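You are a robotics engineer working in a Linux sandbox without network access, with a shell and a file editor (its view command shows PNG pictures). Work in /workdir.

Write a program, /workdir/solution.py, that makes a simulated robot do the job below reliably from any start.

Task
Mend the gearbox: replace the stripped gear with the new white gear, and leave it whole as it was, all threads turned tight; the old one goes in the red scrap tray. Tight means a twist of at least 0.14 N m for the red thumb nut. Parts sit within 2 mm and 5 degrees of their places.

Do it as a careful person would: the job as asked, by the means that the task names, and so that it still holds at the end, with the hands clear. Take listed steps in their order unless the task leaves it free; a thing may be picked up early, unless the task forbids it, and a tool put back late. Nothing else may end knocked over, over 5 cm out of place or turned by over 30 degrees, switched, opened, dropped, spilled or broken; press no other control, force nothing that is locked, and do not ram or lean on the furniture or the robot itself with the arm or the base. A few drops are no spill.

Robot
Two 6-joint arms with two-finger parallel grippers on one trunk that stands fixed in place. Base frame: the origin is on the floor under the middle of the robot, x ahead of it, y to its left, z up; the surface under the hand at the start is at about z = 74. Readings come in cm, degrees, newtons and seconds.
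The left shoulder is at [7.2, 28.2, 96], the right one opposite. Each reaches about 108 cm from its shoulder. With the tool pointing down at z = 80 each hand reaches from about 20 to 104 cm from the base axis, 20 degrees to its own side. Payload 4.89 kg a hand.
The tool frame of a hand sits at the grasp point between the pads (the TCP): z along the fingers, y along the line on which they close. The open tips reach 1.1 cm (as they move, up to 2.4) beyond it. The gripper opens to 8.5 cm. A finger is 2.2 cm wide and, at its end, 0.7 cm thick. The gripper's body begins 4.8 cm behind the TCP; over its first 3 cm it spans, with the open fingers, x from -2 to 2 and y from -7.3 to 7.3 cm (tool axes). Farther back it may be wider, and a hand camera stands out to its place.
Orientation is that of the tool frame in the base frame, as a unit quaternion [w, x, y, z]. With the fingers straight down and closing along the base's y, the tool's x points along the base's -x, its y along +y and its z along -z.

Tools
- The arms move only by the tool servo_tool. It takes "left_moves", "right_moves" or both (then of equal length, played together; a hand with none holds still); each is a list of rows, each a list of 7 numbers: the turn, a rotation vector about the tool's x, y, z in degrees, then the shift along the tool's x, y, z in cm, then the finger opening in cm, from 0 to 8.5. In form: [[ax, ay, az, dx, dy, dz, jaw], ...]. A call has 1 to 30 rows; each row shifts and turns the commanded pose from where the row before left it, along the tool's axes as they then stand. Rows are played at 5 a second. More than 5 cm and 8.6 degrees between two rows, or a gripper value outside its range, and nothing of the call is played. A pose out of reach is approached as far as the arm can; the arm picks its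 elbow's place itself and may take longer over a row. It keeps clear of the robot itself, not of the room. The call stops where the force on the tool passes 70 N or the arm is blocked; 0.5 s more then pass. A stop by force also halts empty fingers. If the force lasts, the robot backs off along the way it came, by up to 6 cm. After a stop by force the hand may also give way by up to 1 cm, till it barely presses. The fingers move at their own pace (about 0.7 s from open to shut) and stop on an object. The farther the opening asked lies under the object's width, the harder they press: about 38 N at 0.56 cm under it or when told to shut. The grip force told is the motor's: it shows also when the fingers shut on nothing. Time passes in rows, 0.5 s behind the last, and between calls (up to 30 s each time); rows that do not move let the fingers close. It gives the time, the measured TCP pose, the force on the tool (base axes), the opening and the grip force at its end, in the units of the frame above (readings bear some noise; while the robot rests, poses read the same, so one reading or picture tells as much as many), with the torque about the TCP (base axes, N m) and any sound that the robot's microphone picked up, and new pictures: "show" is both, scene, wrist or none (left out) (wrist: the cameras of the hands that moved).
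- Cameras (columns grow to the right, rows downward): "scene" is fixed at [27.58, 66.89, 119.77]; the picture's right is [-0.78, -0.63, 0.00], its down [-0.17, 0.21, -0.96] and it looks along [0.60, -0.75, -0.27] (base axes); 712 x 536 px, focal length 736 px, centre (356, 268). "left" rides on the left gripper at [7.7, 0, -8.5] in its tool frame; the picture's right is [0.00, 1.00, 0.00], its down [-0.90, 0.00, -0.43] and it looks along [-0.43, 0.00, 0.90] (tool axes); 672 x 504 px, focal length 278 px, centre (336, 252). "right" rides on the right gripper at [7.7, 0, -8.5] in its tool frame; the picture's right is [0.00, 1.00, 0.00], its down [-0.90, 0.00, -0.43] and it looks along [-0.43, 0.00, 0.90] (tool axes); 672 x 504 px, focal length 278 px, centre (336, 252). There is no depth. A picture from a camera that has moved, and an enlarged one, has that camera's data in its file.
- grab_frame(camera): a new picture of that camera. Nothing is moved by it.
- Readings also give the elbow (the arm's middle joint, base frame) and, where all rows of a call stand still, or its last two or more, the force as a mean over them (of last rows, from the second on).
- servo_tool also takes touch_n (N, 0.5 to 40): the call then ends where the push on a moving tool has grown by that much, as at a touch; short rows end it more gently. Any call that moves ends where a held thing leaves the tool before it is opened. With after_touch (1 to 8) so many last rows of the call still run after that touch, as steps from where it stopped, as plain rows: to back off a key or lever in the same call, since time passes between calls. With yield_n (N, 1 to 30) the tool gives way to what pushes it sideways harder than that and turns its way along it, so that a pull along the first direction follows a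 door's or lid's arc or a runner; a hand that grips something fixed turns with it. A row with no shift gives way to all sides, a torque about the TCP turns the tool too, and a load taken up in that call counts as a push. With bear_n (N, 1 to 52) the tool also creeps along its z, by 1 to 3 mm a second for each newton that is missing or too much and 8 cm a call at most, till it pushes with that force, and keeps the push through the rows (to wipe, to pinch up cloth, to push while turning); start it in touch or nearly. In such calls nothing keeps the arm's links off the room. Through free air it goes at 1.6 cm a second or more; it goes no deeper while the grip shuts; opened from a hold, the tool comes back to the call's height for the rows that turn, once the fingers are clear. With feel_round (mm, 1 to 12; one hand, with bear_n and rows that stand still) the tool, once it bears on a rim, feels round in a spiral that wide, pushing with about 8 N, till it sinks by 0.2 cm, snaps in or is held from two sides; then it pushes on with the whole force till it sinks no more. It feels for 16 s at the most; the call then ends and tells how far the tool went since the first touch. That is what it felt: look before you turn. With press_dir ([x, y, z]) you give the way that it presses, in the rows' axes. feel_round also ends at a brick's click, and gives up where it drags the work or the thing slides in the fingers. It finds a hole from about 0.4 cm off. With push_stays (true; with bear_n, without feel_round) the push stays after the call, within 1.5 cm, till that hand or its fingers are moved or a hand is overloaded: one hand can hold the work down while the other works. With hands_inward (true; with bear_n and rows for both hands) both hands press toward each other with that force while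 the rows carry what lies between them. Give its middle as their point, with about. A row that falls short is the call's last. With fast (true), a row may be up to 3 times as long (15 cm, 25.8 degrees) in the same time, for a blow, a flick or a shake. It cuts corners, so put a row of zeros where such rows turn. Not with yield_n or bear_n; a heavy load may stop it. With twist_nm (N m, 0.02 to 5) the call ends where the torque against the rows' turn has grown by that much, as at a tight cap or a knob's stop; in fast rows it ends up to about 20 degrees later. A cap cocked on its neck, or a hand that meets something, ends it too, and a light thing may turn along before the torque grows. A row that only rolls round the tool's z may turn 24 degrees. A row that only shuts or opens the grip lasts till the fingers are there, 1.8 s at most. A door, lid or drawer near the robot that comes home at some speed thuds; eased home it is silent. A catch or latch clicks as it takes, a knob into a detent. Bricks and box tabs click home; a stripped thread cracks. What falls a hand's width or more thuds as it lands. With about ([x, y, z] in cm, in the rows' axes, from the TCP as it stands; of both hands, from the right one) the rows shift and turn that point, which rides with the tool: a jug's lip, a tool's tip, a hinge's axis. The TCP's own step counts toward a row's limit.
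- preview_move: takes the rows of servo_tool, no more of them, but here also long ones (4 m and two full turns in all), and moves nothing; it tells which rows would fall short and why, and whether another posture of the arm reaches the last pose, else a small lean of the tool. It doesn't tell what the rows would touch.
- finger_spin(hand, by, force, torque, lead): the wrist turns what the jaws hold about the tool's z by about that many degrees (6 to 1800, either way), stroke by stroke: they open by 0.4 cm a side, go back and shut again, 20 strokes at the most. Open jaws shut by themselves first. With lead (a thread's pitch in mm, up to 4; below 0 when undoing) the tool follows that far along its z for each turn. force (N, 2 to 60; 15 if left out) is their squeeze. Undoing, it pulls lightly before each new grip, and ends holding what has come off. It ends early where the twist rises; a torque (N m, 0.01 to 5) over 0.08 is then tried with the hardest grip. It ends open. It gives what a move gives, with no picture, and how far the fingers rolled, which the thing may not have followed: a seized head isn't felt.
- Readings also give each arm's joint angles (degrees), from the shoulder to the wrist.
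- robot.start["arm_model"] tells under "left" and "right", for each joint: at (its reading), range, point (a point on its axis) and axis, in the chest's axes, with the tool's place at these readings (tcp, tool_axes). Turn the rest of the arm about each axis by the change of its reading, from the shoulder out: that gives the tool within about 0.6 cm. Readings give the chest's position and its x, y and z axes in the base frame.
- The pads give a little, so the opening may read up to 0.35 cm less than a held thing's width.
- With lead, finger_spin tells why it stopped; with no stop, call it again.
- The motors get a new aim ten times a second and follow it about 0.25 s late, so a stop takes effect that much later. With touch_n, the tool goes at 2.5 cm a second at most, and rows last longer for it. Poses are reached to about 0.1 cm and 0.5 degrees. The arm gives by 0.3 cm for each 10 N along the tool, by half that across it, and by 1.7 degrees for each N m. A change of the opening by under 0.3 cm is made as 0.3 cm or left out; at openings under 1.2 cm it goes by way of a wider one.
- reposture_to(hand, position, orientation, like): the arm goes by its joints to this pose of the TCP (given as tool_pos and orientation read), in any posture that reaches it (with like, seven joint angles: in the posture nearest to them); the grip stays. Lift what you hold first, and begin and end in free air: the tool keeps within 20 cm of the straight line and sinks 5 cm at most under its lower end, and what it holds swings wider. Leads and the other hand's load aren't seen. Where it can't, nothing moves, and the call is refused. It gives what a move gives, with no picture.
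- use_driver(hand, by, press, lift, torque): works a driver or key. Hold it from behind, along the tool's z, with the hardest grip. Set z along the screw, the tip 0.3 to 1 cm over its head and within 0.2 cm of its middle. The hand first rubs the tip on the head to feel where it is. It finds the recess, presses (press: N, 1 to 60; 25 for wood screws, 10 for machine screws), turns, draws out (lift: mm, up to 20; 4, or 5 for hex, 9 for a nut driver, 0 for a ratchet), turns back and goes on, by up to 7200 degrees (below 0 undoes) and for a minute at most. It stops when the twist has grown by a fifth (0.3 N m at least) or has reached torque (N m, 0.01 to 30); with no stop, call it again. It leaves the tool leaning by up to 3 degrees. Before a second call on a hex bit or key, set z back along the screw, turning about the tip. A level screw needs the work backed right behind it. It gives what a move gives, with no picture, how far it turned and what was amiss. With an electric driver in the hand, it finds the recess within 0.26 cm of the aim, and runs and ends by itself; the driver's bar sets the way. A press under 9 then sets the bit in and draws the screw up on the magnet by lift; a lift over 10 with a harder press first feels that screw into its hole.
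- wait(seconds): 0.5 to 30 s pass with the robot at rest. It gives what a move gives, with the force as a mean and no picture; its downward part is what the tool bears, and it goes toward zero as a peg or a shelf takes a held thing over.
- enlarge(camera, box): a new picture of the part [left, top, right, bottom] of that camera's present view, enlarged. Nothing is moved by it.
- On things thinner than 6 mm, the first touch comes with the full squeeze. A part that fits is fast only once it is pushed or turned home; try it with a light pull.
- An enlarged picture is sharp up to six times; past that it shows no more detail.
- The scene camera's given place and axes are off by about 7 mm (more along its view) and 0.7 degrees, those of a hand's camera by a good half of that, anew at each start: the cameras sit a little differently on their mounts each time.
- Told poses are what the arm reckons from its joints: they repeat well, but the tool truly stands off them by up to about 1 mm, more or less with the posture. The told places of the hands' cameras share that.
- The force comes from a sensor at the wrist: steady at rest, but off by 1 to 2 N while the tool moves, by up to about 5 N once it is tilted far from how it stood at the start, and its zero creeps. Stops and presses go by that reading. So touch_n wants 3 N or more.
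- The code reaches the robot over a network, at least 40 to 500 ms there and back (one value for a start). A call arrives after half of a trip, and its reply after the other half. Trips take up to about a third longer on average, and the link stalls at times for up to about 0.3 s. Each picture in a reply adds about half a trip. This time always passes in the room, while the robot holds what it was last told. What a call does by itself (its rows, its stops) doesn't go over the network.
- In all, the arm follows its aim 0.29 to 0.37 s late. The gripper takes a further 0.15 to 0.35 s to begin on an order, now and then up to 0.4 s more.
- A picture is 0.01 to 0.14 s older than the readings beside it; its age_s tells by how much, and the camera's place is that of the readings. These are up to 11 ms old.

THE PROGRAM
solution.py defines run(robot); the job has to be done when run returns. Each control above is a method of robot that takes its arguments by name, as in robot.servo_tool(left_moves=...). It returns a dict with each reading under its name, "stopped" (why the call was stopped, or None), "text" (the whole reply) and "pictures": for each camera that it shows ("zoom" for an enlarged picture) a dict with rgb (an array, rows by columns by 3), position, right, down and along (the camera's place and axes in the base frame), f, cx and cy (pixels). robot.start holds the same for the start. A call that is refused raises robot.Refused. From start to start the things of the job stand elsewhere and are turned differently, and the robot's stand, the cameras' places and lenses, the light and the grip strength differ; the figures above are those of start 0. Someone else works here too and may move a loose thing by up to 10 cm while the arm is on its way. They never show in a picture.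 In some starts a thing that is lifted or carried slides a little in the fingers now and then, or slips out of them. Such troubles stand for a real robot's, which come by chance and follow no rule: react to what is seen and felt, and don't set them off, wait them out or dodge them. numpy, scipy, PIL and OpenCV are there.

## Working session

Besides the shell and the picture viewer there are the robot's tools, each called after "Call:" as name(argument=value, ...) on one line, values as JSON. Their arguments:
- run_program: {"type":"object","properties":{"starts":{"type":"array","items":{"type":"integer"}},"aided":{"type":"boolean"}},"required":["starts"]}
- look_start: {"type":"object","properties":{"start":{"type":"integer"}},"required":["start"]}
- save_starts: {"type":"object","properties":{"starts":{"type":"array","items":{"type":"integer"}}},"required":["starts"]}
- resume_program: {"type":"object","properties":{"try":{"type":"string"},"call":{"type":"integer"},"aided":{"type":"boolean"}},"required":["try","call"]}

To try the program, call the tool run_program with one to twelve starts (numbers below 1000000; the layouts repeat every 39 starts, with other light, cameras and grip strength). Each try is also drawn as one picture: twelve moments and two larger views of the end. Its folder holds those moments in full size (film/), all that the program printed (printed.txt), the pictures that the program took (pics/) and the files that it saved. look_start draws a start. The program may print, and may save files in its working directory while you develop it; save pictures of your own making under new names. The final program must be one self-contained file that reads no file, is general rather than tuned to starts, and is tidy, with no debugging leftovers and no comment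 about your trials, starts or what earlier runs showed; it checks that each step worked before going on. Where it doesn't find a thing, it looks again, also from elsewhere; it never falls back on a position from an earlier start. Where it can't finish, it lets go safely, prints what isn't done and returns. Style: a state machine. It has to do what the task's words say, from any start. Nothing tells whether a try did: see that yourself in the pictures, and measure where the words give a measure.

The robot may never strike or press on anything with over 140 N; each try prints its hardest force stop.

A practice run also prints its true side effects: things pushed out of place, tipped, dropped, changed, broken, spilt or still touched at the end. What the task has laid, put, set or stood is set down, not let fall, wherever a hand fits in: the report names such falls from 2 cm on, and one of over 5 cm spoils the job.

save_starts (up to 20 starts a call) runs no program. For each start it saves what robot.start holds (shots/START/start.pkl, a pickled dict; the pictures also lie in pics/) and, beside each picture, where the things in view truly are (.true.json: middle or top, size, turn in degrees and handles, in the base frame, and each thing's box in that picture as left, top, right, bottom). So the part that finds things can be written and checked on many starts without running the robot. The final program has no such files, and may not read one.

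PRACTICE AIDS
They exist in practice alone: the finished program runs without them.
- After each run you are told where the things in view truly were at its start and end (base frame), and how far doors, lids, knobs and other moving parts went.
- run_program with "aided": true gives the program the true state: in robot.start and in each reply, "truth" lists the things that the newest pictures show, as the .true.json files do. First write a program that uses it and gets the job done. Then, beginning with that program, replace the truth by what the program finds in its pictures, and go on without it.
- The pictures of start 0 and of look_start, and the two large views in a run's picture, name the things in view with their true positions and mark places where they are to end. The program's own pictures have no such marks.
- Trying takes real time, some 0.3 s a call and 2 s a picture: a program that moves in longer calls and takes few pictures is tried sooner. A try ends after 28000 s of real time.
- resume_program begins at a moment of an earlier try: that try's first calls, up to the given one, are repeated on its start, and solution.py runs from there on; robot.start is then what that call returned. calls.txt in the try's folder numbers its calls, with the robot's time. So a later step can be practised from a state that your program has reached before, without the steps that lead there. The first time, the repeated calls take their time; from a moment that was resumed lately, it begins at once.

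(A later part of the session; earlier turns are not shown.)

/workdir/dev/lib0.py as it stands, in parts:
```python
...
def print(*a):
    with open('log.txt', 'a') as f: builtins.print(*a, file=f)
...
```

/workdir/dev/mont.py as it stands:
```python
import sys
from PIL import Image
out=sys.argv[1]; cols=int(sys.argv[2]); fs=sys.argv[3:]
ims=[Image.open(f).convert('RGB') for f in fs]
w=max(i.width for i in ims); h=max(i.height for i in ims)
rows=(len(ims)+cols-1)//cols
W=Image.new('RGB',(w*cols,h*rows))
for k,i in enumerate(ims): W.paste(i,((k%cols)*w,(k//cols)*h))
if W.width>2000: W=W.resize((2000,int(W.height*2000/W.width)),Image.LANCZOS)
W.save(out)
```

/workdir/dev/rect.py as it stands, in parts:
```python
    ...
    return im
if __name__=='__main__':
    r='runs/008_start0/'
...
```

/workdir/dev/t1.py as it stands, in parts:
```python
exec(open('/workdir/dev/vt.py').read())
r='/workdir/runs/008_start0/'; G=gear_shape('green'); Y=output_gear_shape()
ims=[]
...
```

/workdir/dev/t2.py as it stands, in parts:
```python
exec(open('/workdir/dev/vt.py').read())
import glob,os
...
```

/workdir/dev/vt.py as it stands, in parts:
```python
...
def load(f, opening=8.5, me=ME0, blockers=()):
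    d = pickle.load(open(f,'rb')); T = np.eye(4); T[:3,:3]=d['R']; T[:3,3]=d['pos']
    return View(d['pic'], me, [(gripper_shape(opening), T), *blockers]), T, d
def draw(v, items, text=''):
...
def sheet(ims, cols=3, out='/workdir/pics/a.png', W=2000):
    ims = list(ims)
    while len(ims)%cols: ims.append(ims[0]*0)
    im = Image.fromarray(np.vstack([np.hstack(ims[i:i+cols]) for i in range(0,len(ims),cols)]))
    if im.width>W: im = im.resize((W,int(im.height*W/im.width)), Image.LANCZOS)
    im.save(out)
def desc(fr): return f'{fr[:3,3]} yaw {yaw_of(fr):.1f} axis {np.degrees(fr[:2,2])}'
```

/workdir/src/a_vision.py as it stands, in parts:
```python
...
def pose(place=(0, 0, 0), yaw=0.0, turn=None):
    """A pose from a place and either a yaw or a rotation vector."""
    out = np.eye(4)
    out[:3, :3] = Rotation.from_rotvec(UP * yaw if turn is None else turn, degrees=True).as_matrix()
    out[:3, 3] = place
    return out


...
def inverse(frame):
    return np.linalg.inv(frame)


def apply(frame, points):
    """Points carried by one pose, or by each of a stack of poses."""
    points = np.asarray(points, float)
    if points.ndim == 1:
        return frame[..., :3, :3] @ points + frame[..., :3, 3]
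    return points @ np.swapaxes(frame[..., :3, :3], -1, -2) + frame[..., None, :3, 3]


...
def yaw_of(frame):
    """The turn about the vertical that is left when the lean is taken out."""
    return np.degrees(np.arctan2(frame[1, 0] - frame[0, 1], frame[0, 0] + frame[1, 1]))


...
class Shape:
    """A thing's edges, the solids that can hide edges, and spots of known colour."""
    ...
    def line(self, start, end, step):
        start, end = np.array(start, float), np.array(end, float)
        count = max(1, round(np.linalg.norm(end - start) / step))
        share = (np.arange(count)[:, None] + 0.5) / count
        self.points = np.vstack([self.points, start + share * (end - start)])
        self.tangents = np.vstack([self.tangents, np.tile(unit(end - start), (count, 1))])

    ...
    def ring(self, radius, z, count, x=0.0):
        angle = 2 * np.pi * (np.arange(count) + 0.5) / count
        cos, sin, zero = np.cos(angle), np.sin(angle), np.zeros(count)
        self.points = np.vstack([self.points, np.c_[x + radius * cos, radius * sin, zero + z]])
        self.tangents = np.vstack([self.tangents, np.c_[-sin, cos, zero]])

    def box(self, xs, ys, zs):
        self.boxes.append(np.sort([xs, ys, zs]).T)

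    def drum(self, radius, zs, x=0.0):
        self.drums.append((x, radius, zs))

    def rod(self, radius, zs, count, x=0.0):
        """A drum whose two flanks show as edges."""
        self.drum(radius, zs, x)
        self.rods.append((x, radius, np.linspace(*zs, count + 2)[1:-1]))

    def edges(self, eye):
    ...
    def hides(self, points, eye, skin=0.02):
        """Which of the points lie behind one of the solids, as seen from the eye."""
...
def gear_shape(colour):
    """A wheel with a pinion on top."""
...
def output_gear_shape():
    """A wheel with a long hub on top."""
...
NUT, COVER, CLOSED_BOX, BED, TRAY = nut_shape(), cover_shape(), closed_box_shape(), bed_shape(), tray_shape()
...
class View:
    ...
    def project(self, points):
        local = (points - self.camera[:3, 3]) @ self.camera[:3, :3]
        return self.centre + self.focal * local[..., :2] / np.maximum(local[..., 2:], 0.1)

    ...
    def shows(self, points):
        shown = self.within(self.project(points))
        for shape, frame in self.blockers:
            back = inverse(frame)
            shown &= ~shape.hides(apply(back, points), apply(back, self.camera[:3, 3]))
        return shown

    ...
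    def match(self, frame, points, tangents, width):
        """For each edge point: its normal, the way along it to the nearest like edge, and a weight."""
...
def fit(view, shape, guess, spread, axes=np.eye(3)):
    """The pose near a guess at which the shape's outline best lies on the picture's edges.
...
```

```bash
cd /workdir && cut -c1-150 runs/009_start0/log.txt | head -75; python - <<'E'
import pickle
d=pickle.load(open('shots/0/start.pkl','rb'))
print([k for k in d]); print(d['arm_model']['left'])
E
```

```text
== pick white
 r 429.9 [71.63, -9.65, 90.92] [0.2, -0.4, 90.2] F [-0.2, 1.0, 0.5] T [-0.12, 0.0, 0.01] o 3.2 0.0  
 r 431.6 [71.65, -9.62, 81.56] [-0.2, 0.1, 90.1] F [0.17, 0.86, 0.45] T [-0.11, -0.01, 0.01] o 3.2 0.0  
 r 433.8 [71.58, -9.57, 78.58] [-0.1, 0.1, 89.6] F [0.0, 0.9, 0.4] T [-0.14, 0.0, 0.01] o 3.2 0.1  
 r 435.6 [71.57, -9.57, 78.59] [-0.2, 0.1, 89.6] F [-0.02, 0.92, 0.64] T [-0.09, -0.01, 0.01] o 2.03 35.4  
 r 436.9 [71.6, -9.62, 90.96] [-0.1, 0.1, 89.6] F [0.1, 0.8, 0.2] T [-0.1, 0.03, 0.0] o 2.03 35.3  
   truth [('white ', [71.6, -9.6, 88.5], -30.0, 0)]
== put white
 r 439.4 [80.5, 6.42, 89.49] [-0.2, 0.0, 90.1] F [0.1, 1.04, 0.97] T [-0.09, 0.01, 0.01] o 2.03 34.8  
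 r 444.9 [80.56, 6.34, 84.53] [-0.2, -0.0, 89.9] F [-0.1, 0.5, 0.5] T [-0.1, -0.04, -0.09] o 2.03 35.1 stopped in row 23 (right hand): the force on th
   truth [('white ', [80.5, 6.4, 82.0], -30.0, 0), ('gearbo', [80.5, 3.9, 80.2], -90.0, 0)]
 r 446.8 [80.52, 6.41, 84.77] [0.1, -0.2, 85.7] F [0.17, -0.01, 0.24] T [-0.09, -0.06, 0.01] o 2.03 34.9  
 r 448.6 [80.52, 6.4, 83.86] [0.1, -0.2, 85.7] F [0.0, 1.1, 1.8] T [-0.16, -0.03, 0.0] o 2.03 35.4 stopped in row 5 (right hand): the force on the too
   truth [('white ', [80.5, 6.4, 81.4], -34.0, 1), ('gearbo', [80.5, 3.9, 80.2], -90.0, 0)]
 r 450.3 [80.52, 6.39, 83.86] [0.2, -0.3, 85.7] F [-0.05, 1.08, 0.83] T [-0.14, -0.05, 0.0] o 3.24 0.1  
 r 452.5 [80.45, 6.44, 90.03] [0.1, -0.2, 85.7] F [0.1, 1.2, 0.5] T [-0.17, 0.03, 0.0] o 3.24 0.1  
 r 454.6 [80.45, 6.43, 90.02] [-0.2, -0.0, 89.8] F [0.06, 0.96, 0.57] T [-0.11, 0.02, 0.01] o 8.5 0.1  
   truth [('white ', [80.5, 6.4, 81.3], -34.0, 0), ('gearbo', [80.5, 3.9, 80.2], -90.0, 0)]
 r 458.4 [80.49, 6.43, 90.01] [-0.3, -0.1, 0.2] F [0.12, 0.77, 0.45] T [-0.11, 0.03, 0.02] o 8.5 0.0  
   truth [('white ', [80.5, 6.4, 81.3], -34.0, 0), ('gearbo', [80.5, 3.9, 80.2], -90.0, 0)]
 r 461.5 [59.91, -29.91, 99.97] [-0.1, -0.0, -0.2] F [-0.1, 0.9, 0.5] T [-0.11, 0.01, 0.0] o 8.5 0.1  
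== pick green
 l 464.7 [64.46, 7.89, 91.0] [0.0, -0.2, 90.0] F [0.1, -0.1, 0.0] T [0.0, 0.01, -0.01] o 3.24 0.2  
 l 466.4 [64.41, 7.8, 80.35] [-0.1, 0.1, 90.0] F [0.61, -0.38, -0.14] T [0.05, 0.0, -0.02] o 3.24 0.1  
 l 468.6 [64.52, 7.82, 77.37] [-0.1, 0.1, 90.0] F [-0.4, -0.4, 0.1] T [0.04, -0.04, 0.01] o 3.24 0.0  
 l 470.6 [64.52, 7.82, 77.37] [-0.1, 0.1, 90.0] F [-0.27, -0.6, 0.33] T [0.09, 0.02, 0.0] o 2.03 34.2  
 l 472.2 [64.48, 7.82, 91.0] [-0.1, 0.1, 90.0] F [-0.2, 0.4, -1.2] T [-0.07, -0.02, -0.03] o 2.03 34.0  
   truth [('green ', [64.5, 7.8, 88.5], -90.0, 0)]
== put green
 l 474.5 [80.65, 3.07, 89.41] [0.2, -0.0, 93.7] F [0.32, -0.84, 0.08] T [0.02, -0.07, 0.0] o 2.03 34.0  
 l 477.6 [80.59, 3.06, 87.25] [0.3, -0.0, 93.7] F [-0.6, -0.5, 0.4] T [0.08, 0.04, 0.0] o 2.03 34.6 stopped in row 11 (left hand): the force on the to
   truth [('green ', [80.6, 3.0, 84.8], -86.0, 0), ('gearbo', [80.5, 3.9, 80.2], -90.0, 0)]
 l 479.4 [80.61, 3.07, 87.49] [0.2, 0.0, 89.6] F [0.22, -0.38, -0.29] T [0.03, 0.07, 0.0] o 2.03 33.9  
 l 480.7 [80.58, 3.05, 87.22] [0.3, 0.0, 89.6] F [-0.5, -0.4, 0.3] T [0.08, 0.05, -0.01] o 2.03 34.2 stopped in row 3 (left hand): the force on the to
   truth [('green ', [80.6, 3.0, 84.7], -90.0, 0), ('gearbo', [80.5, 3.9, 80.2], -90.0, 0)]
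 l 482.5 [80.58, 3.06, 87.45] [0.2, 0.1, 85.2] F [0.16, -0.59, -0.69] T [0.12, 0.04, -0.02] o 2.03 34.0  
 l 483.8 [80.55, 3.05, 87.25] [0.2, 0.1, 85.2] F [-0.2, 0.0, -0.2] T [0.01, 0.06, -0.02] o 2.03 34.4 stopped in row 3 (left hand): the force on the to
   truth [('green ', [80.6, 3.0, 84.7], -95.0, 0), ('gearbo', [80.5, 3.9, 80.2], -90.0, 0)]
 l 485.6 [80.56, 3.04, 87.48] [0.2, 0.1, 80.5] F [0.2, -0.5, -0.83] T [0.06, 0.04, -0.01] o 2.03 34.3  
 l 488.5 [80.55, 3.04, 85.39] [0.2, 0.1, 80.5] F [0.1, -0.2, -0.3] T [0.0, 0.08, -0.02] o 2.03 34.2 stopped in row 11 (left hand): the force on the to
   truth [('green ', [80.5, 3.0, 82.9], -99.0, 0), ('gearbo', [80.5, 3.9, 80.2], -90.0, 0)]
 l 490.4 [80.56, 3.05, 85.58] [0.3, 0.0, 75.9] F [-0.72, 0.17, -0.29] T [0.03, 0.0, 0.0] o 2.03 34.2  
 l 491.9 [80.56, 3.05, 85.58] [0.3, 0.0, 75.9] F [-0.13, -0.17, -0.26] T [0.04, 0.05, 0.0] o 3.24 0.0  
 l 493.7 [80.6, 3.03, 89.98] [0.3, 0.0, 75.9] F [0.2, -0.5, -1.1] T [0.06, 0.03, -0.02] o 3.24 0.0  
 l 495.3 [80.63, 3.04, 89.97] [-0.2, 0.0, 90.3] F [0.18, -0.49, -0.46] T [0.1, -0.01, -0.01] o 8.5 0.0  
   truth [('green ', [80.5, 3.0, 82.2], -97.0, 0), ('gearbo', [80.5, 3.9, 80.2], -90.0, 0)]
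 l 499.2 [80.63, 3.02, 90.02] [-0.2, -0.0, -0.3] F [0.49, 0.06, -0.52] T [-0.04, 0.06, -0.01] o 8.5 0.0  
   truth [('green ', [80.5, 3.0, 82.2], -97.0, 0), ('gearbo', [80.5, 3.9, 80.2], -90.0, 0)]
== pick yellow
 l 502.6 [64.45, 16.86, 91.04] [-0.1, -0.2, 90.1] F [0.4, -0.5, -0.8] T [0.06, 0.06, 0.0] o 2.65 0.1  
 l 504.4 [64.48, 16.81, 80.68] [0.0, 0.2, 90.0] F [0.81, -0.29, -0.18] T [0.04, 0.06, -0.01] o 2.65 0.1  
 l 506.4 [64.49, 16.82, 77.72] [0.0, 0.2, 90.0] F [0.1, -0.5, 0.2] T [0.07, 0.02, 0.01] o 2.65 0.0  
 l 508.2 [64.51, 16.82, 77.73] [0.2, -0.2, 90.0] F [0.26, -0.26, 0.16] T [0.0, 0.02, 0.01] o 1.36 37.2  
 l 509.6 [64.43, 16.88, 90.92] [0.2, -0.2, 90.0] F [0.2, -0.3, -1.0] T [0.03, 0.04, -0.02] o 1.36 37.5  
   truth [('yellow', [64.4, 16.9, 89.0], -91.0, 0)]
== put yellow
 l 512.2 [80.49, -0.28, 89.56] [0.1, 0.2, 97.2] F [0.43, -0.4, -0.29] T [0.0, 0.03, 0.0] o 1.36 38.1  
 l 515.2 [80.52, -0.23, 87.64] [0.1, 0.2, 97.2] F [0.1, -0.7, 0.2] T [-0.02, 0.06, -0.01] o 1.36 37.9 stopped in row 11 (left hand): the force on the 
   truth [('yellow', [80.5, -0.2, 85.7], -84.0, 1), ('gearbo', [80.5, 3.9, 80.2], -90.0, 0)]
 l 517.1 [80.56, -0.22, 87.83] [-0.1, 0.1, 92.4] F [0.33, -0.35, -0.72] T [0.05, 0.04, 0.01] o 1.36 38.0  
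 l 518.5 [80.5, -0.24, 87.64] [0.0, 0.2, 92.4] F [0.2, -1.0, -0.2] T [0.01, 0.1, 0.0] o 1.36 38.5 stopped in row 4 (left hand): the force on the tool 
   truth [('yellow', [80.5, -0.2, 85.7], -89.0, 1), ('gearbo', [80.5, 3.9, 80.2], -90.0, 0)]
 l 520.4 [80.6, -0.17, 87.83] [-0.1, 0.2, 88.1] F [0.14, -0.16, -0.68] T [-0.04, 0.0, -0.01] o 1.36 38.0  
 l 521.6 [80.56, -0.22, 87.69] [-0.0, 0.2, 88.1] F [0.0, -0.3, -0.2] T [-0.05, 0.08, -0.02] o 1.36 38.3 stopped in row 3 (left hand): the force on the
   truth [('yellow', [80.6, -0.2, 85.8], -93.0, 1), ('gearbo', [80.5, 3.9, 80.2], -90.0, 0)]
 l 523.5 [80.5, -0.17, 87.93] [-0.1, 0.2, 83.5] F [0.17, -0.18, -0.62] T [0.03, 0.02, -0.02] o 1.36 37.8  
 l 524.8 [80.51, -0.27, 87.59] [-0.1, 0.2, 83.7] F [0.2, -2.3, -1.1] T [-0.02, 0.08, 0.0] o 1.36 38.0 stopped in row 4 (left hand): the force on the t
   truth [('yellow', [80.5, -0.3, 85.7], -98.0, 1), ('gearbo', [80.5, 3.9, 80.2], -90.0, 0)]
 l 526.6 [80.52, -0.23, 87.86] [-0.1, 0.1, 79.1] F [0.23, -0.45, -0.52] T [0.06, 0.07, -0.01] o 1.36 38.0  
 l 528.0 [80.52, -0.23, 87.86] [-0.1, 0.1, 79.1] F [0.21, -0.56, -0.49] T [0.07, 0.0, -0.02] o 2.65 0.1  
 l 529.4 [80.47, -0.12, 90.04] [-0.1, 0.2, 79.1] F [0.4, -0.3, -0.6] T [0.04, 0.04, -0.02] o 2.65 0.0  
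 l 531.7 [80.56, -0.23, 89.93] [0.2, -0.1, 89.8] F [0.39, -0.34, -0.41] T [0.02, 0.1, -0.02] o 8.5 0.1  
   truth [('yellow', [80.5, -0.3, 84.1], -97.0, 0), ('gearbo', [80.5, 3.9, 80.2], -90.0, 0)]
 l 535.5 [80.47, -0.19, 90.08] [0.1, -0.1, 0.1] F [0.29, -0.36, -0.63] T [0.06, 0.05, -0.01] o 8.5 0.0  
   truth [('yellow', [80.5, -0.3, 84.1], -97.0, 0), ('gearbo', [80.5, 3.9, 80.2], -90.0, 0)]
['stopped', 'text', 'clock', 'left_tool_pos', 'left_orientation', 'left_wrist_force', 'left_wrist_torque', 'left_opening', 'left_grasp_force', 'left_joint angles', 'left_elbow', 'right_tool_pos', 'right_orientation', 'right_wrist_force', 'right_wrist_torque', 'right_opening', 'right_grasp_force', 'right_joint angles', 'right_elbow', 'chest position', 'chest axes', 'pictures', 'arm_model']
{'at': [-4.79, 19.7, 0.0, 80.62, 100.31, 89.98, -4.81], 'range': [[-170.0, 170.0], [-95.0, 112.0], [0.0, 0.0], [2.0, 164.0], [-66.0, 273.0], [-170.0, 170.0], [-175.0, 175.0]], 'point': [[6.0, 42.0, 0.0], [7.15, 28.25, 0.0], [7.15, 28.25, 0.0], [20.34, 42.5, 40.01], [58.77, 45.72, 32.99], [59.83, 33.06, 32.99], [69.79, 33.89, 22.99]], 'axis': [[0.0, 0.0, -1.0], [-0.0835, 0.9965, 0.0], [0.0, 0.0, 0.0], [-0.0835, 0.9965, 0.0], [0.0835, -0.9965, 0.0], [0.9965, 0.0835, -0.0002], [0.0001, 0.0004, 1.0]], 'slides': [False, False, False, False, False, False, False], 'tcp': [69.79, 33.89, 8.78], 'tool_axes': [[-1.0, 0.0003, 0.0001], [0.0003, 1.0, -0.0004], [-0.0001, -0.0004, -1.0]]}
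```

```bash
cd /workdir && grep -l "held thing" -r runs --include=*.txt; grep -h -B6 -A3 "held thing" runs/008_start9/log.txt runs/010_start9/log.txt | cut -c1-330 | head -40; ls runs/010_start9 | head -20; cut -c1-200 runs/010_start9/log.txt | tail -42
```

```text
runs/008_start9/log.txt
 l 59.1 [75.57, 12.01, 86.99] [-0.2, 0.2, 150.1] F [-0.12, 0.34, -3.23] T [0.0, -0.02, 0.0] o 2.04 43.9  
 l 63.2 [75.52, 12.02, 86.98] [-0.1, 0.1, -150.2] F [0.3, -0.2, 0.1] T [0.04, 0.07, 0.01] o 3.0 0.1  
 l 68.0 [75.53, 12.02, 87.04] [-0.2, -0.1, 150.0] F [-0.14, -0.03, -3.12] T [-0.06, 0.05, -0.01] o 1.92 43.7  
 l 69.6 [75.52, 11.96, 87.25] [-0.4, -0.2, 150.0] F [0.3, -1.46, -5.98] T [0.18, 0.08, -0.01] o 1.92 44.3  
   truth [('red th', [75.5, 12.0, 85.3], -143.0, 0), ('red th', [75.5, -4.2, 84.7], -90.0, 0), ('gearbo', [75.5, 3.9, 80.4], -90.0, 0)]
== park nutA
 l 72.3 [75.51, 12.0, 91.19] [-0.2, 0.3, 150.0] F [0.5, 0.0, -0.6] T [0.01, 0.09, -0.01] o 1.2 0.0 stopped in row 8 (left hand): the held thing left the tool; the commanded pose is now the measured one {'stopped in row 8 (left hand)': 'the held thing left the tool; the commanded pose is now the measured one'}
   truth [('gearbo', [75.3, 5.5, 84.2], -88.0, 0), ('white ', [64.8, -18.0, 75.6], -164.0, 17), ('green ', [75.3, 4.7, 82.2], -89.0, 0), ('yellow', [75.4, 1.3, 84.1], -90.0, 0), ('red th', [75.1, 13.6, 85.1], -143.0, 0), ('red th', [75.5, -2.6, 84.6], -88.0, 0), ('stripp', [75.2, 8.0, 81.3], -88.0, 0), ('gearbo', [75.3, 5.5, 80.
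 l 77.3 [59.57, 31.92, 91.02] [0.1, 0.1, -0.1] F [0.3, -0.4, 0.0] T [0.05, 0.05, -0.01] o 1.2 0.1  
 l 79.1 [59.49, 31.83, 77.65] [0.0, 0.0, 0.0] F [0.64, -0.07, -0.23] T [0.02, 0.06, 0.03] o 1.2 0.0  
--
 l 95.1 [59.44, 31.91, 90.97] [-0.3, -0.1, 0.1] F [-0.4, 0.0, -0.1] T [0.01, -0.02, 0.0] o 8.48 0.1  
== unscrew
 l 100.1 [75.51, -4.17, 89.81] [-0.4, 0.3, -149.7] F [-0.08, 0.41, 0.09] T [-0.1, 0.0, 0.0] o 3.2 0.0  
 l 101.3 [75.59, -4.22, 90.0] [0.2, -0.1, -150.1] F [0.2, 0.7, -0.4] T [-0.09, 0.05, 0.03] o 3.2 0.0  
 l 103.1 [75.53, -4.22, 87.65] [-0.3, 0.2, -150.1] F [-1.61, 1.14, 18.28] T [0.36, 0.21, 0.04] o 3.28 3.2  
 l 104.2 [75.42, -4.05, 87.55] [-0.5, 0.6, -149.9] F [-6.2, 6.0, 36.6] T [0.8, 0.39, 0.09] o 3.45 8.0  
 l 107.9 [76.18, -3.45, 87.82] [0.6, -1.5, 29.2] F [-0.8, -0.5, 2.2] T [-0.17, 0.11, 0.02] o 1.08 0.1 stopped in row 10 (left hand): the held thing left the tool; the commanded pose is now the measured one {'stopped in row 10 (left hand)': 'the held thing left the tool; the commanded pose is now the measured one'}
 l 109.5 [76.19, -3.4, 88.11] [0.3, -1.4, 29.3] F [0.33, 0.28, -0.27] T [-0.03, 0.07, 0.0] o 1.08 0.1  
   truth [('red th', [74.9, 13.5, 85.1], -143.0, 0), ('red th', [75.5, -2.7, 84.6], 47.0, 0), ('gearbo', [75.2, 5.4, 80.2], -88.0, 0)]
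 l 110.8 [76.25, -3.35, 87.83] [0.3, -1.4, 29.3] F [0.1, 0.5, 0.6] T [-0.04, -0.01, 0.01] o 1.08 0.1  
calls.txt
film
film.png
log.txt
pics
printed.txt
solution.py
z.pkl
z.png
 l 2.7 [75.45, 11.99, 90.01] [-0.2, 0.0, -59.7] F [0.3, -0.18, -0.23] T [-0.03, 0.01, 0.02] o 3.24 0.0  
 l 4.5 [75.54, 12.02, 86.6] [0.4, 0.1, -60.3] F [0.09, -0.01, -0.01] T [-0.02, 0.0, 0.01] o 3.24 0.1  
 l 6.7 [75.5, 11.99, 86.6] [0.4, 0.1, -60.4] F [-0.64, -0.21, 0.21] T [0.14, -0.06, -0.05] o 2.0 43.9  
probe -0.7 [(-59.7, -0.02), (-59.0, -0.06), (-58.3, -0.06), (-57.5, -0.03), (-57.0, -0.03), (-55.9, -0.02)]
   truth [('red th', [75.5, 12.0, 84.6], -84.0, 0), ('red th', [75.5, -4.2, 84.6], -90.0, 0), ('gearbo', [75.5, 3.9, 80.2], -90.0, 0)]
 l 19.0 [75.52, 11.98, 86.63] [-0.1, -0.2, 3.8] F [-0.1, 0.0, -0.2] T [0.02, -0.01, 0.0] o 3.04 0.1  
spin l 43.9 [75.5, 11.99, 86.47] [0.1, -0.1, 4.8] F [0.01, 0.18, -0.12] T [-0.03, 0.03, -0.01] o 2.92 0.0 the twist at the wrist rose to the torque asked for {'fingers rolled': 172.0, 'strokes': 4}
   truth [('red th', [75.5, 12.0, 84.6], -108.0, 0), ('red th', [75.5, -4.2, 84.6], -90.0, 0), ('gearbo', [75.5, 3.9, 80.2], -90.0, 0)]
 l 46.8 [75.5, 11.99, 86.47] [0.1, -0.1, 4.8] F [0.12, 0.24, 0.09] T [0.11, 0.08, -0.03] o 1.92 43.6  
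probe -0.7 [(5.3, -0.1), (6.2, -0.11), (6.7, -0.06), (7.6, -0.05), (8.0, -0.09), (8.9, -0.06)]
   truth [('red th', [75.5, 12.0, 84.6], -104.0, 0), ('red th', [75.5, -4.2, 84.6], -90.0, 0), ('gearbo', [75.5, 3.9, 80.2], -90.0, 0)]
 l 56.9 [75.5, 11.99, 86.46] [-0.1, -0.1, 69.0] F [0.4, -0.4, -0.2] T [-0.06, 0.06, 0.01] o 1.92 43.3  
 l 61.7 [75.5, 12.0, 86.45] [-0.0, -0.2, 21.7] F [0.1, 1.1, -0.3] T [0.05, 0.04, -0.11] o 1.92 43.4 stopped in row 17 (left hand): the torque grew by the amount asked; the commanded pose is now the me
   truth [('red th', [75.5, 12.0, 84.6], -91.0, 0), ('red th', [75.5, -4.2, 84.6], -90.0, 0), ('gearbo', [75.5, 3.9, 80.2], -90.0, 0)]
 l 68.6 [75.53, 12.0, 86.44] [0.1, -0.1, 9.1] F [0.1, -0.6, -0.1] T [0.13, 0.02, -0.05] o 1.92 43.8 stopped in row 14 (left hand): the torque grew by the amount asked; the commanded pose is now the me
   truth [('red th', [75.5, 12.0, 84.6], -103.0, 0), ('red th', [75.5, -4.2, 84.6], -90.0, 0), ('gearbo', [75.5, 3.9, 80.2], -90.0, 0)]
probe 1.5 [(7.7, 0.07), (6.3, 0.07), (4.9, 0.13), (3.3, 0.04), (1.9, 0.15), (0.5, 0.08), (-0.9, 0.14), (-2.4, 0.2), (-3.9, 0.18), (-5.5, 0.22), (-6.9, 0.17), (-8.7, 0.08), (-10.0, 0.21), (-11.5, 0.19)
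   truth [('red th', [75.5, 12.0, 84.6], -124.0, 0), ('red th', [75.5, -4.2, 84.6], -90.0, 0), ('gearbo', [75.5, 3.9, 80.2], -90.0, 0)]
probe 5 [(-19.5, 0.25), (-24.3, 0.33), (-29.0, 0.25), (-34.1, 0.34), (-39.4, 0.38), (-44.4, 0.33), (-49.2, 0.29), (-54.4, 0.29)]
   truth [('red th', [75.5, 12.0, 84.6], -147.0, 0), ('red th', [75.5, -4.2, 84.6], -90.0, 0), ('gearbo', [75.5, 3.9, 80.2], -90.0, 0)]
 l 116.1 [75.55, 11.97, 86.44] [0.2, 0.2, -55.0] F [0.19, 0.24, -0.76] T [-0.06, 0.04, -0.03] o 3.04 0.1  
 l 117.9 [75.5, 11.99, 91.44] [0.2, 0.2, -55.0] F [0.2, 0.1, -0.6] T [-0.04, 0.06, -0.02] o 3.04 0.1  
```

```bash
cd /workdir && r=runs/008_start0; python dev/mont.py pics/a.png 3 $r/empty_0.png $r/empty_90.png $r/empty_side.png $r/cover_parked_0.png $r/cover_held.png runs/009_start0/white_above.png runs/009_start0/nutA_above.png $r/stripped_full.png $r/shaft3_0.png
```

```text
(no output)
```

View /workdir/pics/a.png

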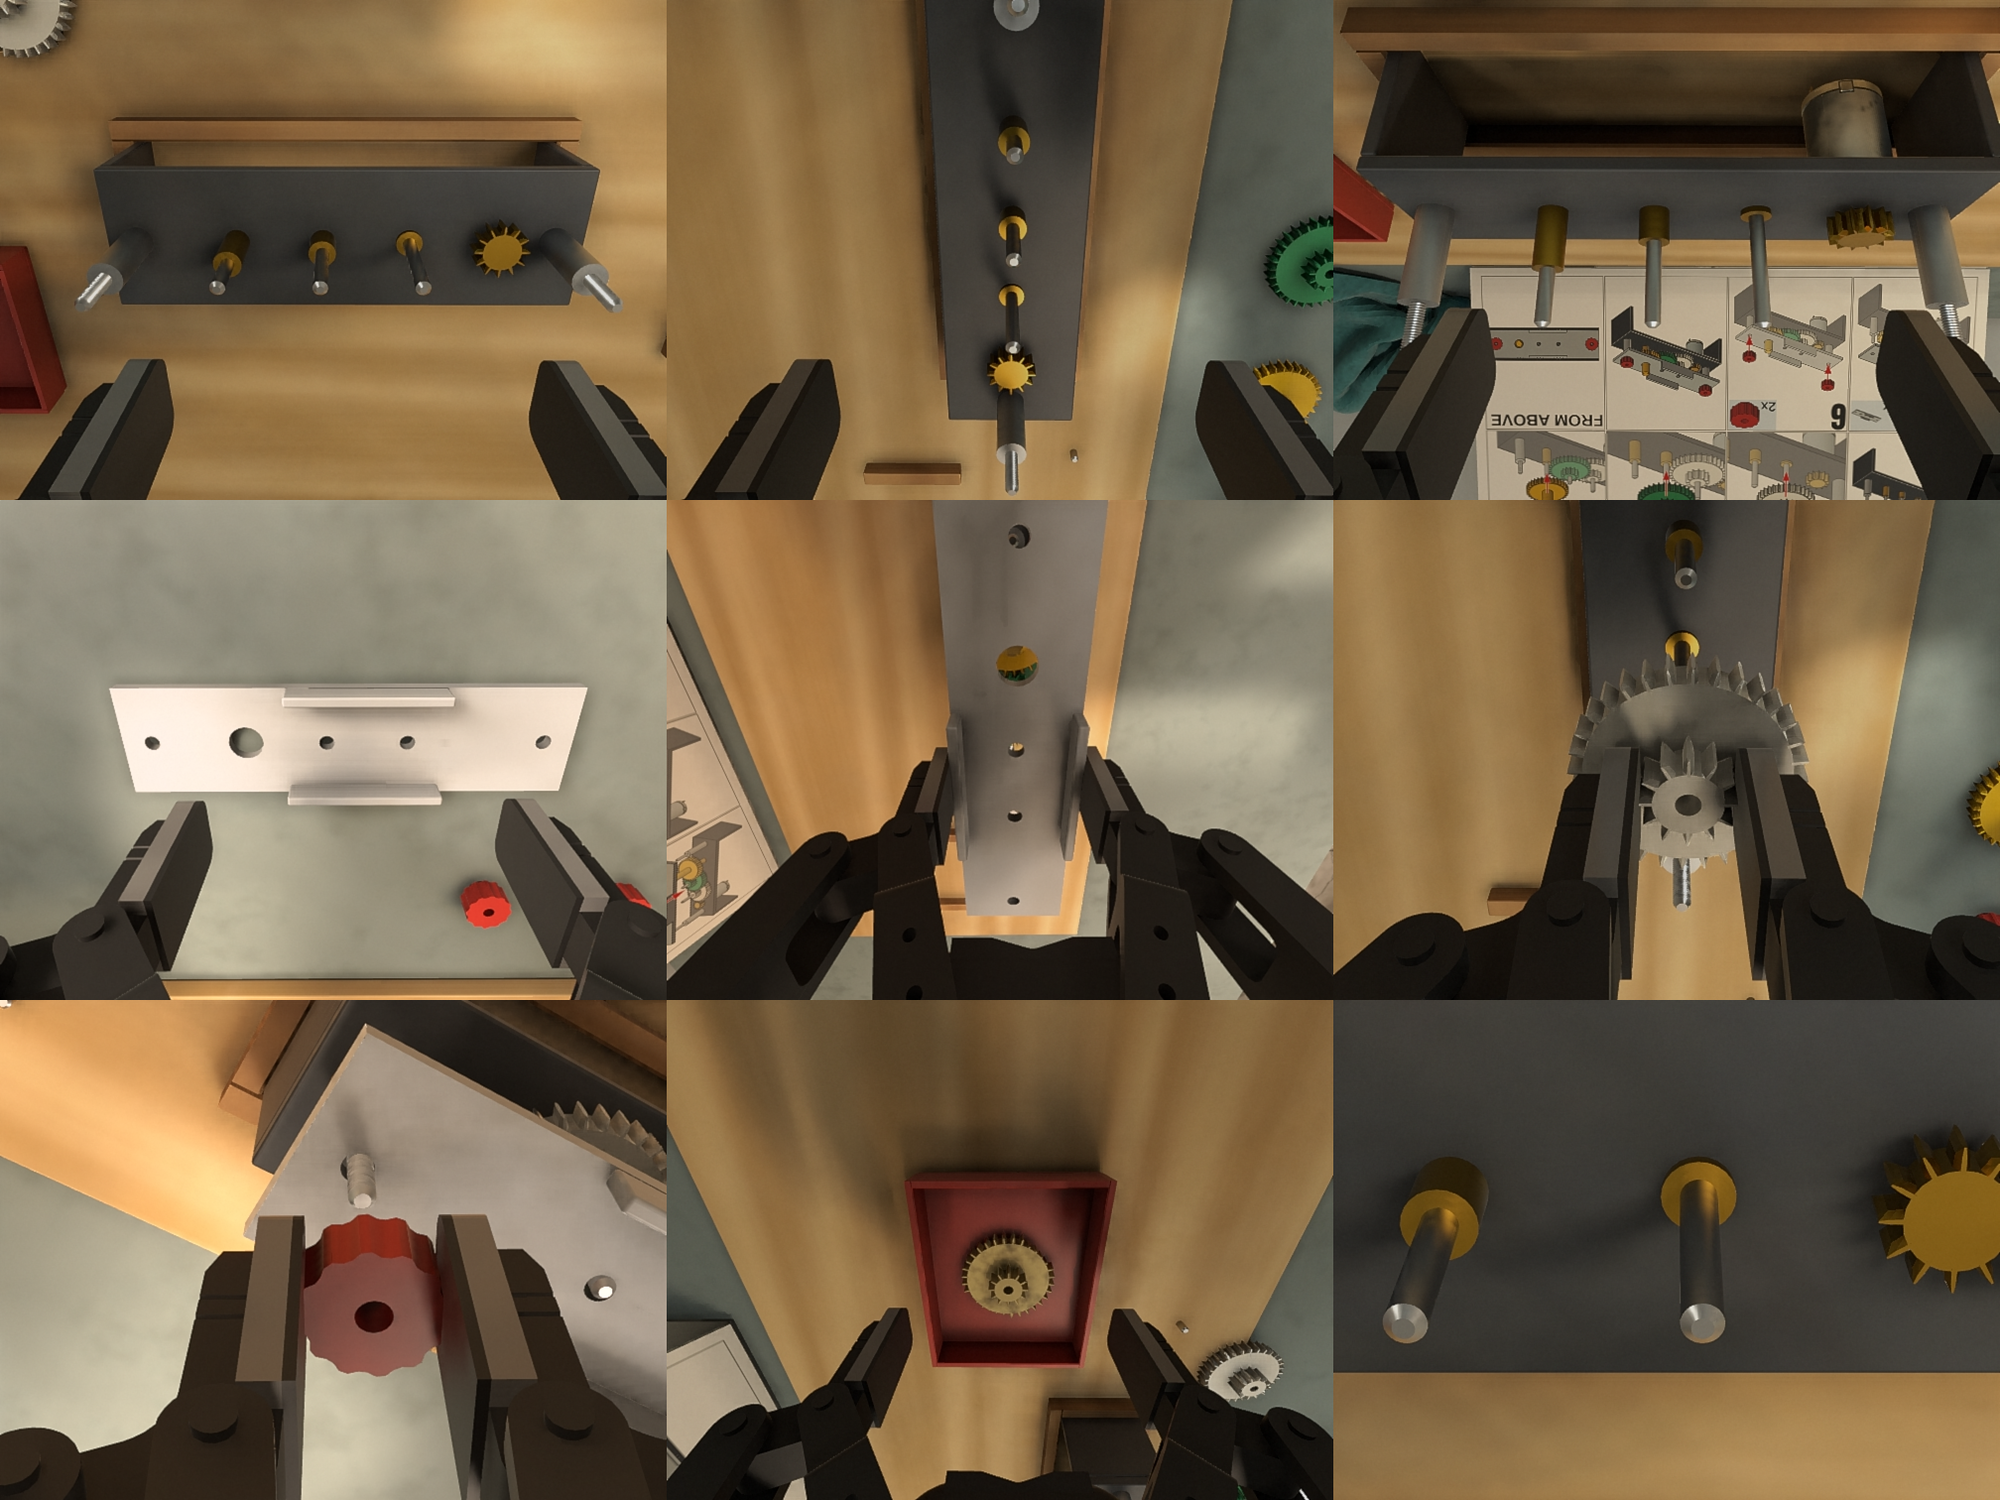

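```bash
cd /workdir && cat > dev/dims.py <<'E'
exec(open('/workdir/dev/vt.py').read())
r='/workdir/runs/008_start0/'; r9=r.replace('008','009')
def refine(views, build, x0, names, sig):
    """build(x)->list per view of (shape, frame)"""
    x=np.array(x0,float); sig=np.array(sig,float)
    for width in (4,3,3,2,2,1.5,1,1,1,0.8,0.8):
        A=np.diag(1/sig**2); b=-(x-x0)/sig**2; sc=[]
        base=build(x); pert=[build(x+1e-3*np.eye(len(x))[i]) for i in range(len(x))]
        for k,v in enumerate(views):
            sh,fr=base[k]; eye=apply(inverse(fr),v.camera[:3,3]); P,T=sh.edges(eye)
            seen=~sh.hides(P,eye)&v.shows(apply(fr,P))
            n,m,w=v.match(fr,P[seen],T[seen],width); p0=v.project(apply(fr,P[seen]))
            J=np.array([((v.project(apply(q[k][1],q[k][0].edges(eye)[0][seen]))-p0)*n).sum(1)/1e-3 for q in pert])
            A+=(J*w)@J.T/width**2; b+=(J*w)@m/width**2; sc.append(w.mean())
        x=x+np.linalg.solve(A,b)
    print({n:round(float(a),3) for n,a in zip(names,x)}, np.round(sc,2))
    return x
if __name__=='__main__':
  def gear(x):
    s=Shape(2.55,1.7); s.ring(x[2],x[3],150); s.ring(x[4],x[5],65); s.ring(x[6],x[7],40); s.drum(x[2],(0,x[3])); s.drum(.95,(.7,min(x[5],x[7]))); return s
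  N='x y rw zw rp zp rb zb'.split()
  V=[load(r+f'green_parked_{y}.pkl')[0] for y in (0,90)]
  refine(V,lambda x:[(gear(x),pose([x[0],x[1],74]))]*2,[*fit(V[0],gear_shape('green'),pose([64.4,7.9,74]),[.2,.2,0,0,0,0])[0][:2,3],2.22,.7,.71,1.7,.265,1.7],N,[.1]*8)
  V=[load(r9+f'green_set{y}.pkl')[0] for y in (0,90)]
  refine(V,lambda x:[(gear(x),pose([x[0],x[1],81.4]))]*2,[80.4,3.07,2.22,.7,.71,1.7,.265,1.7],N,[.1]*8)
  V=[load(r+f'afterz_yellow_{y}.pkl')[0] for y in (0,90,-90)]
  refine(V,lambda x:[(gear(x),pose([x[0],x[1],81.4]))]*3,[80.4,3.07,2.22,.7,.71,1.7,.265,1.7],N,[.1]*8)
  V=[load(r+f'afterz_green_{y}.pkl')[0] for y in (0,90,-90)]
  refine(V,lambda x:[(gear(x),pose([x[0],x[1],80.5]))]*3,[80.4,6.41,2.22,.7,.71,1.7,.265,1.7],N,[.1]*8)
  def yel(x):
    s=Shape(2.55,3.6); s.ring(x[2],x[3],150); s.ring(x[4],x[5],40); s.ring(x[6],x[7],40); s.drum(x[2],(0,x[3])); s.rod(x[4],(.7,x[5]),15); return s
  V=[load(r+f'yellow_parked_{y}.pkl')[0] for y in (0,90)]
  refine(V,lambda x:[(yel(x),pose([x[0],x[1],74]))]*2,[*fit(V[0],output_gear_shape(),pose([64.4,16.9,74]),[.2,.2,0,0,0,0])[0][:2,3],2.22,.7,.65,3.45,.5,3.6],N,[.1]*8)
  V=[load(r+f'afterz_cover_{y}.pkl')[0] for y in (0,90,-90)]
  refine(V,lambda x:[(yel(x),pose([x[0],x[1],82.3]))]*3,[80.4,-0.27,2.22,.7,.65,3.45,.5,3.6],N,[.1]*8)
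  def cov(x):
    _,_,_,L,W,t,a,b,ri,h,rs,xs,x1,x2,x3,rb=x
    s=Shape(9.6,1.6,360)
    def rect(xs,ys,z,n,m):
        c=[(xs[0],ys[0]),(xs[1],ys[0]),(xs[1],ys[1]),(xs[0],ys[1])]
        for k in range(4): s.line([*c[k-1],z],[*c[k],z],np.linalg.norm(np.subtract(c[k],c[k-1]))/(n if k%2 else m))
    rect((-L,L),(-W,W),t,60,16); s.box((-L,L),(-W,W),(0,t))
    for sd in(-1,1): rect((a,b),(sd*ri,sd*W),h,16,2); s.box((a,b),(sd*ri,sd*2.45),(.4,h))
    for q in (-xs,xs,x1,x2): s.ring(rs,t,20,q)
    s.ring(rb,t,40,x3); return s
  V=[load(r+f'cover_parked_{y}.pkl')[0] for y in (0,90)]
  f0=fit(V[0],COVER,pose([55.5,17.9,74],90),[.2,.2,0,0,0,1])[0]
  N='x y yaw L W t a b ri h rs xs x1 x2 x3 rb'.split(); d=[9.3,2.4,.5,-2.4,4,2.1,1.6,.3,8.1,2.46,-.88,-4.22,.72]
  refine(V,lambda x:[(cov(x),pose([x[0],x[1],74],x[2]))]*2,[*f0[:2,3],yaw_of(f0),*d],N,[.1,.1,1]+[.1]*13)
  V=[load(r9+f'cover_set{y}.pkl')[0] for y in (0,90)]
  f0=fit(V[0],COVER,pose([80.4,3.9,83.4],90),[.2,.2,0,0,0,1])[0]
  refine(V,lambda x:[(cov(x),pose([x[0],x[1],83.4],x[2]))]*2,[*f0[:2,3],yaw_of(f0),*d],N,[.1,.1,1]+[.1]*13)
E
python dev/dims.py
```

```text
{'x': 64.366, 'y': 7.848, 'rw': 2.215, 'zw': 0.84, 'rp': 0.719, 'zp': 1.743, 'rb': 0.254, 'zb': 1.754} [0.81 0.81]
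{'x': 80.44, 'y': 3.061, 'rw': 2.217, 'zw': 0.813, 'rp': 0.719, 'zp': 1.718, 'rb': 0.242, 'zb': 1.655} [0.69 0.74]
{'x': 80.436, 'y': 3.062, 'rw': 2.215, 'zw': 0.822, 'rp': 0.718, 'zp': 1.726, 'rb': 0.254, 'zb': 1.694} [0.68 0.64 0.42]
{'x': 80.438, 'y': 6.397, 'rw': 2.216, 'zw': 0.855, 'rp': 0.717, 'zp': 1.743, 'rb': 0.267, 'zb': 1.759} [0.25 0.65 0.67]
{'x': 64.432, 'y': 16.89, 'rw': 2.217, 'zw': 0.821, 'rp': 0.654, 'zp': 3.473, 'rb': 0.498, 'zb': 3.637} [0.73 0.77]
{'x': 80.439, 'y': -0.261, 'rw': 2.22, 'zw': 0.801, 'rp': 0.651, 'zp': 3.458, 'rb': 0.499, 'zb': 3.609} [0.67 0.72 0.77]
{'x': 55.481, 'y': 18.011, 'yaw': 89.927, 'L': 9.328, 'W': 2.416, 't': 0.507, 'a': -2.353, 'b': 3.877, 'ri': 2.027, 'h': 1.514, 'rs': 0.291, 'xs': 8.103, 'x1': 2.473, 'x2': -0.867, 'x3': -4.211, 'rb': 0.695} [0.94 0.91]
{'x': 80.355, 'y': 3.998, 'yaw': 89.946, 'L': 9.33, 'W': 2.415, 't': 0.475, 'a': -2.514, 'b': 3.889, 'ri': 2.025, 'h': 1.49, 'rs': 0.314, 'xs': 8.085, 'x1': 2.447, 'x2': -0.892, 'x3': -4.249, 'rb': 0.717} [0.78 0.76]
```

```bash
cd /workdir && cat > dev/dims2.py <<'E'
__name__='x'
exec(open('/workdir/dev/dims.py').read())
def bed(x):
    L,W,top,rp,zp,rs,zs,rst,rsp,z1,z2,z3,rsh,zc,rt,zt,xm,rm,zm=x
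    s=Shape(9.8,10,360)
    c=[(-L,-W),(L,-W),(L,W),(-L,W)]
    for k in range(4): s.line([*c[k-1],top],[*c[k],top],np.linalg.norm(np.subtract(c[k],c[k-1]))/(60 if k%2 else 20))
    s.box((-L,L),(-W,W),(0,top))
    for q in (-8.1,8.1):
        s.rod(rp,(top,zp),8,q); s.ring(rp,zp,30,q); s.rod(rs,(zp,zs-.25),6,q); s.ring(rst,zs,10,q)
    for q,z in zip((2.46,-.88,-4.22),(z1,z2,z3)):
        s.ring(rsp,z,20,q); s.rod(rsh,(z,zc),6,q); s.ring(rsh,zc,15,q); s.ring(rt,zt,10,q)
    s.ring(rm,zm,40,xm)
    return s
N='x y z yaw L W top rp zp rs zs rst rsp z1 z2 z3 rsh zc rt zt xm rm zm'.split()
d=[9.3,2.9,5.1,.6,8.2,.245,10,.125,.48,5.3,6.2,7.1,.25,8.65,.125,8.9,5.8,.718,6.1]
G=gear_shape('tan')
V=[load(r+f,blockers=[(G,pose([80.44,6.4,80.5]))])[0] for f in ['after_green_0.pkl','afterz_green_0.pkl','afterz_green_90.pkl','afterz_green_-90.pkl']]
x=refine(V,lambda x:[(bed(x[4:]),pose(x[:3],x[3]))]*4,[80.44,3.95,75.2,90,*d],N,[.1,.1,.001,1]+[.1]*19)
fs=['empty_0','empty_90','empty_-90','empty_side']+[f'shaft{k}_0' for k in range(6)]
V=[load(r+f+'.pkl',me=np.eye(4))[0] for f in fs]
B=pose([80.5,3.9,75.2],90); S=bed(x[4:])
F=[fit(v,S,B,[.4,.4,.3,.5,.5,1]) for v in V]
print([round(f[1],2) for f in F])
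P=np.array([[a,b,z] for a in(-5,5) for b in (-2,2) for z in (5,8)])
def res(q):
    M=pose(q[:3],turn=q[3:6]); Bq=pose(q[6:9],q[9])
    return np.concatenate([(apply(inverse(v.told)@f[0],P)-apply(inverse(v.told@M)@Bq,P)).ravel() for v,f in zip(V,F)])
q=least_squares(res,[0]*6+[80.5,3.9,75.2,90],loss='cauchy',f_scale=.05).x; print(q)
def build(y):
    M=pose(y[-6:-3],turn=y[-3:]); s=bed(y[4:-6]); return [(s,v.told@inverse(M)@inverse(v.told)@pose(y[:3],y[3])) for v in V]
sg=[.1,.1,.1,1]+[.1]*19+[.3]*6; sg[8]=0.001; x0=[*q[6:],*x[4:],*q[:6]]; x0[8]=8.2
y=refine(V,build,x0,N+list('abcdef'),sg)
sheet([draw(v,[b]) for v,b in list(zip(V,build(y)))[:9]])
E
python dev/dims2.py
```

```text
{'x': 80.426, 'y': 3.942, 'z': 75.2, 'yaw': 89.936, 'L': 9.289, 'W': 2.887, 'top': 5.036, 'rp': 0.602, 'zp': 8.214, 'rs': 0.244, 'zs': 10.036, 'rst': 0.144, 'rsp': 0.511, 'z1': 5.3, 'z2': 6.254, 'z3': 7.125, 'rsh': 0.25, 'zc': 8.817, 'rt': 0.132, 'zt': 8.962, 'xm': 5.806, 'rm': 0.727, 'zm': 6.113} [0.73 0.44 0.83 0.66]
[np.float64(0.84), np.float64(0.86), np.float64(0.86), np.float64(0.71), np.float64(0.83), np.float64(0.86), np.float64(0.89), np.float64(0.86), np.float64(0.83), np.float64(0.82)]
[-0.364 -0.287  0.071  0.15  -0.345 -0.134 80.425  3.859 75.278 90.041]
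{'x': 80.438, 'y': 3.85, 'z': 75.315, 'yaw': 90.083, 'L': 9.302, 'W': 2.886, 'top': 5.018, 'rp': 0.605, 'zp': 8.2, 'rs': 0.248, 'zs': 10.009, 'rst': 0.151, 'rsp': 0.508, 'z1': 5.275, 'z2': 6.178, 'z3': 7.095, 'rsh': 0.252, 'zc': 8.772, 'rt': 0.131, 'zt': 8.91, 'xm': 5.813, 'rm': 0.722, 'zm': 6.075, 'a': -0.367, 'b': -0.303, 'c': 0.059, 'd': 0.069, 'e': -0.362, 'f': -0.199} [0.77 0.68 0.78 0.64 0.76 0.86 0.72 0.53 0.61 0.71]
```

```bash
cd /workdir && cat > dev/dims3.py <<'E'
__name__='x'
exec(open('/workdir/dev/dims.py').read())
MR=pose([-0.367,-0.303,0.059],turn=[0.069,-0.362,-0.199])
def tray(x):
    L,W,h,t,f=x; s=Shape(7,2.2,180)
    for l,w,z in ((L,W,h),(L-t,W-t,h),(L,W,0),(L-t,W-t,f)):
        c=[(-l,-w),(l,-w),(l,w),(-l,w)]
        for k in range(4): s.line([*c[k-1],z],[*c[k],z],np.linalg.norm(np.subtract(c[k],c[k-1]))/25)
    s.box((-L,L),(-W,W),(0,f))
    for sd in (-1,1): s.box((-L,L),(sd*W,sd*(W-t)),(0,h)); s.box((sd*L,sd*(L-t)),(-W,W),(0,h))
    return s
V=[load(r+f+'.pkl',me=MR)[0] for f in ['stripped_full','stripped_parked_0','stripped_parked_90','empty_0']]+[load(r+'stripped_held2.pkl',2.0,me=MR)[0]]
x=[5.5,4.5,2.2,.4,.4]
f,s=fit(V[0],tray(x),pose([87.45,-17.55,75.3],90),[.2,.2,0,0,0,1]); print(desc(f),s)
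b=lambda x:[(tray(x[3:]),pose([x[0],x[1],75.31],x[2]))]*5
x=refine(V,b,[*f[:2,3],90,*x],'x y yaw L W h t f'.split(),[.3]*8)
sheet([draw(v,[q]) for v,q in zip(V,b(x))][:3])
E
python dev/dims3.py
```

```text
[ 87.452 -17.493  75.3  ] yaw 90.0 axis [0. 0.] 0.5611512975116445
{'x': 87.405, 'y': -17.531, 'yaw': 90.09, 'L': 5.488, 'W': 4.496, 'h': 2.179, 't': 0.297, 'f': 0.442} [0.82 0.93 0.8  0.82 0.45]
```

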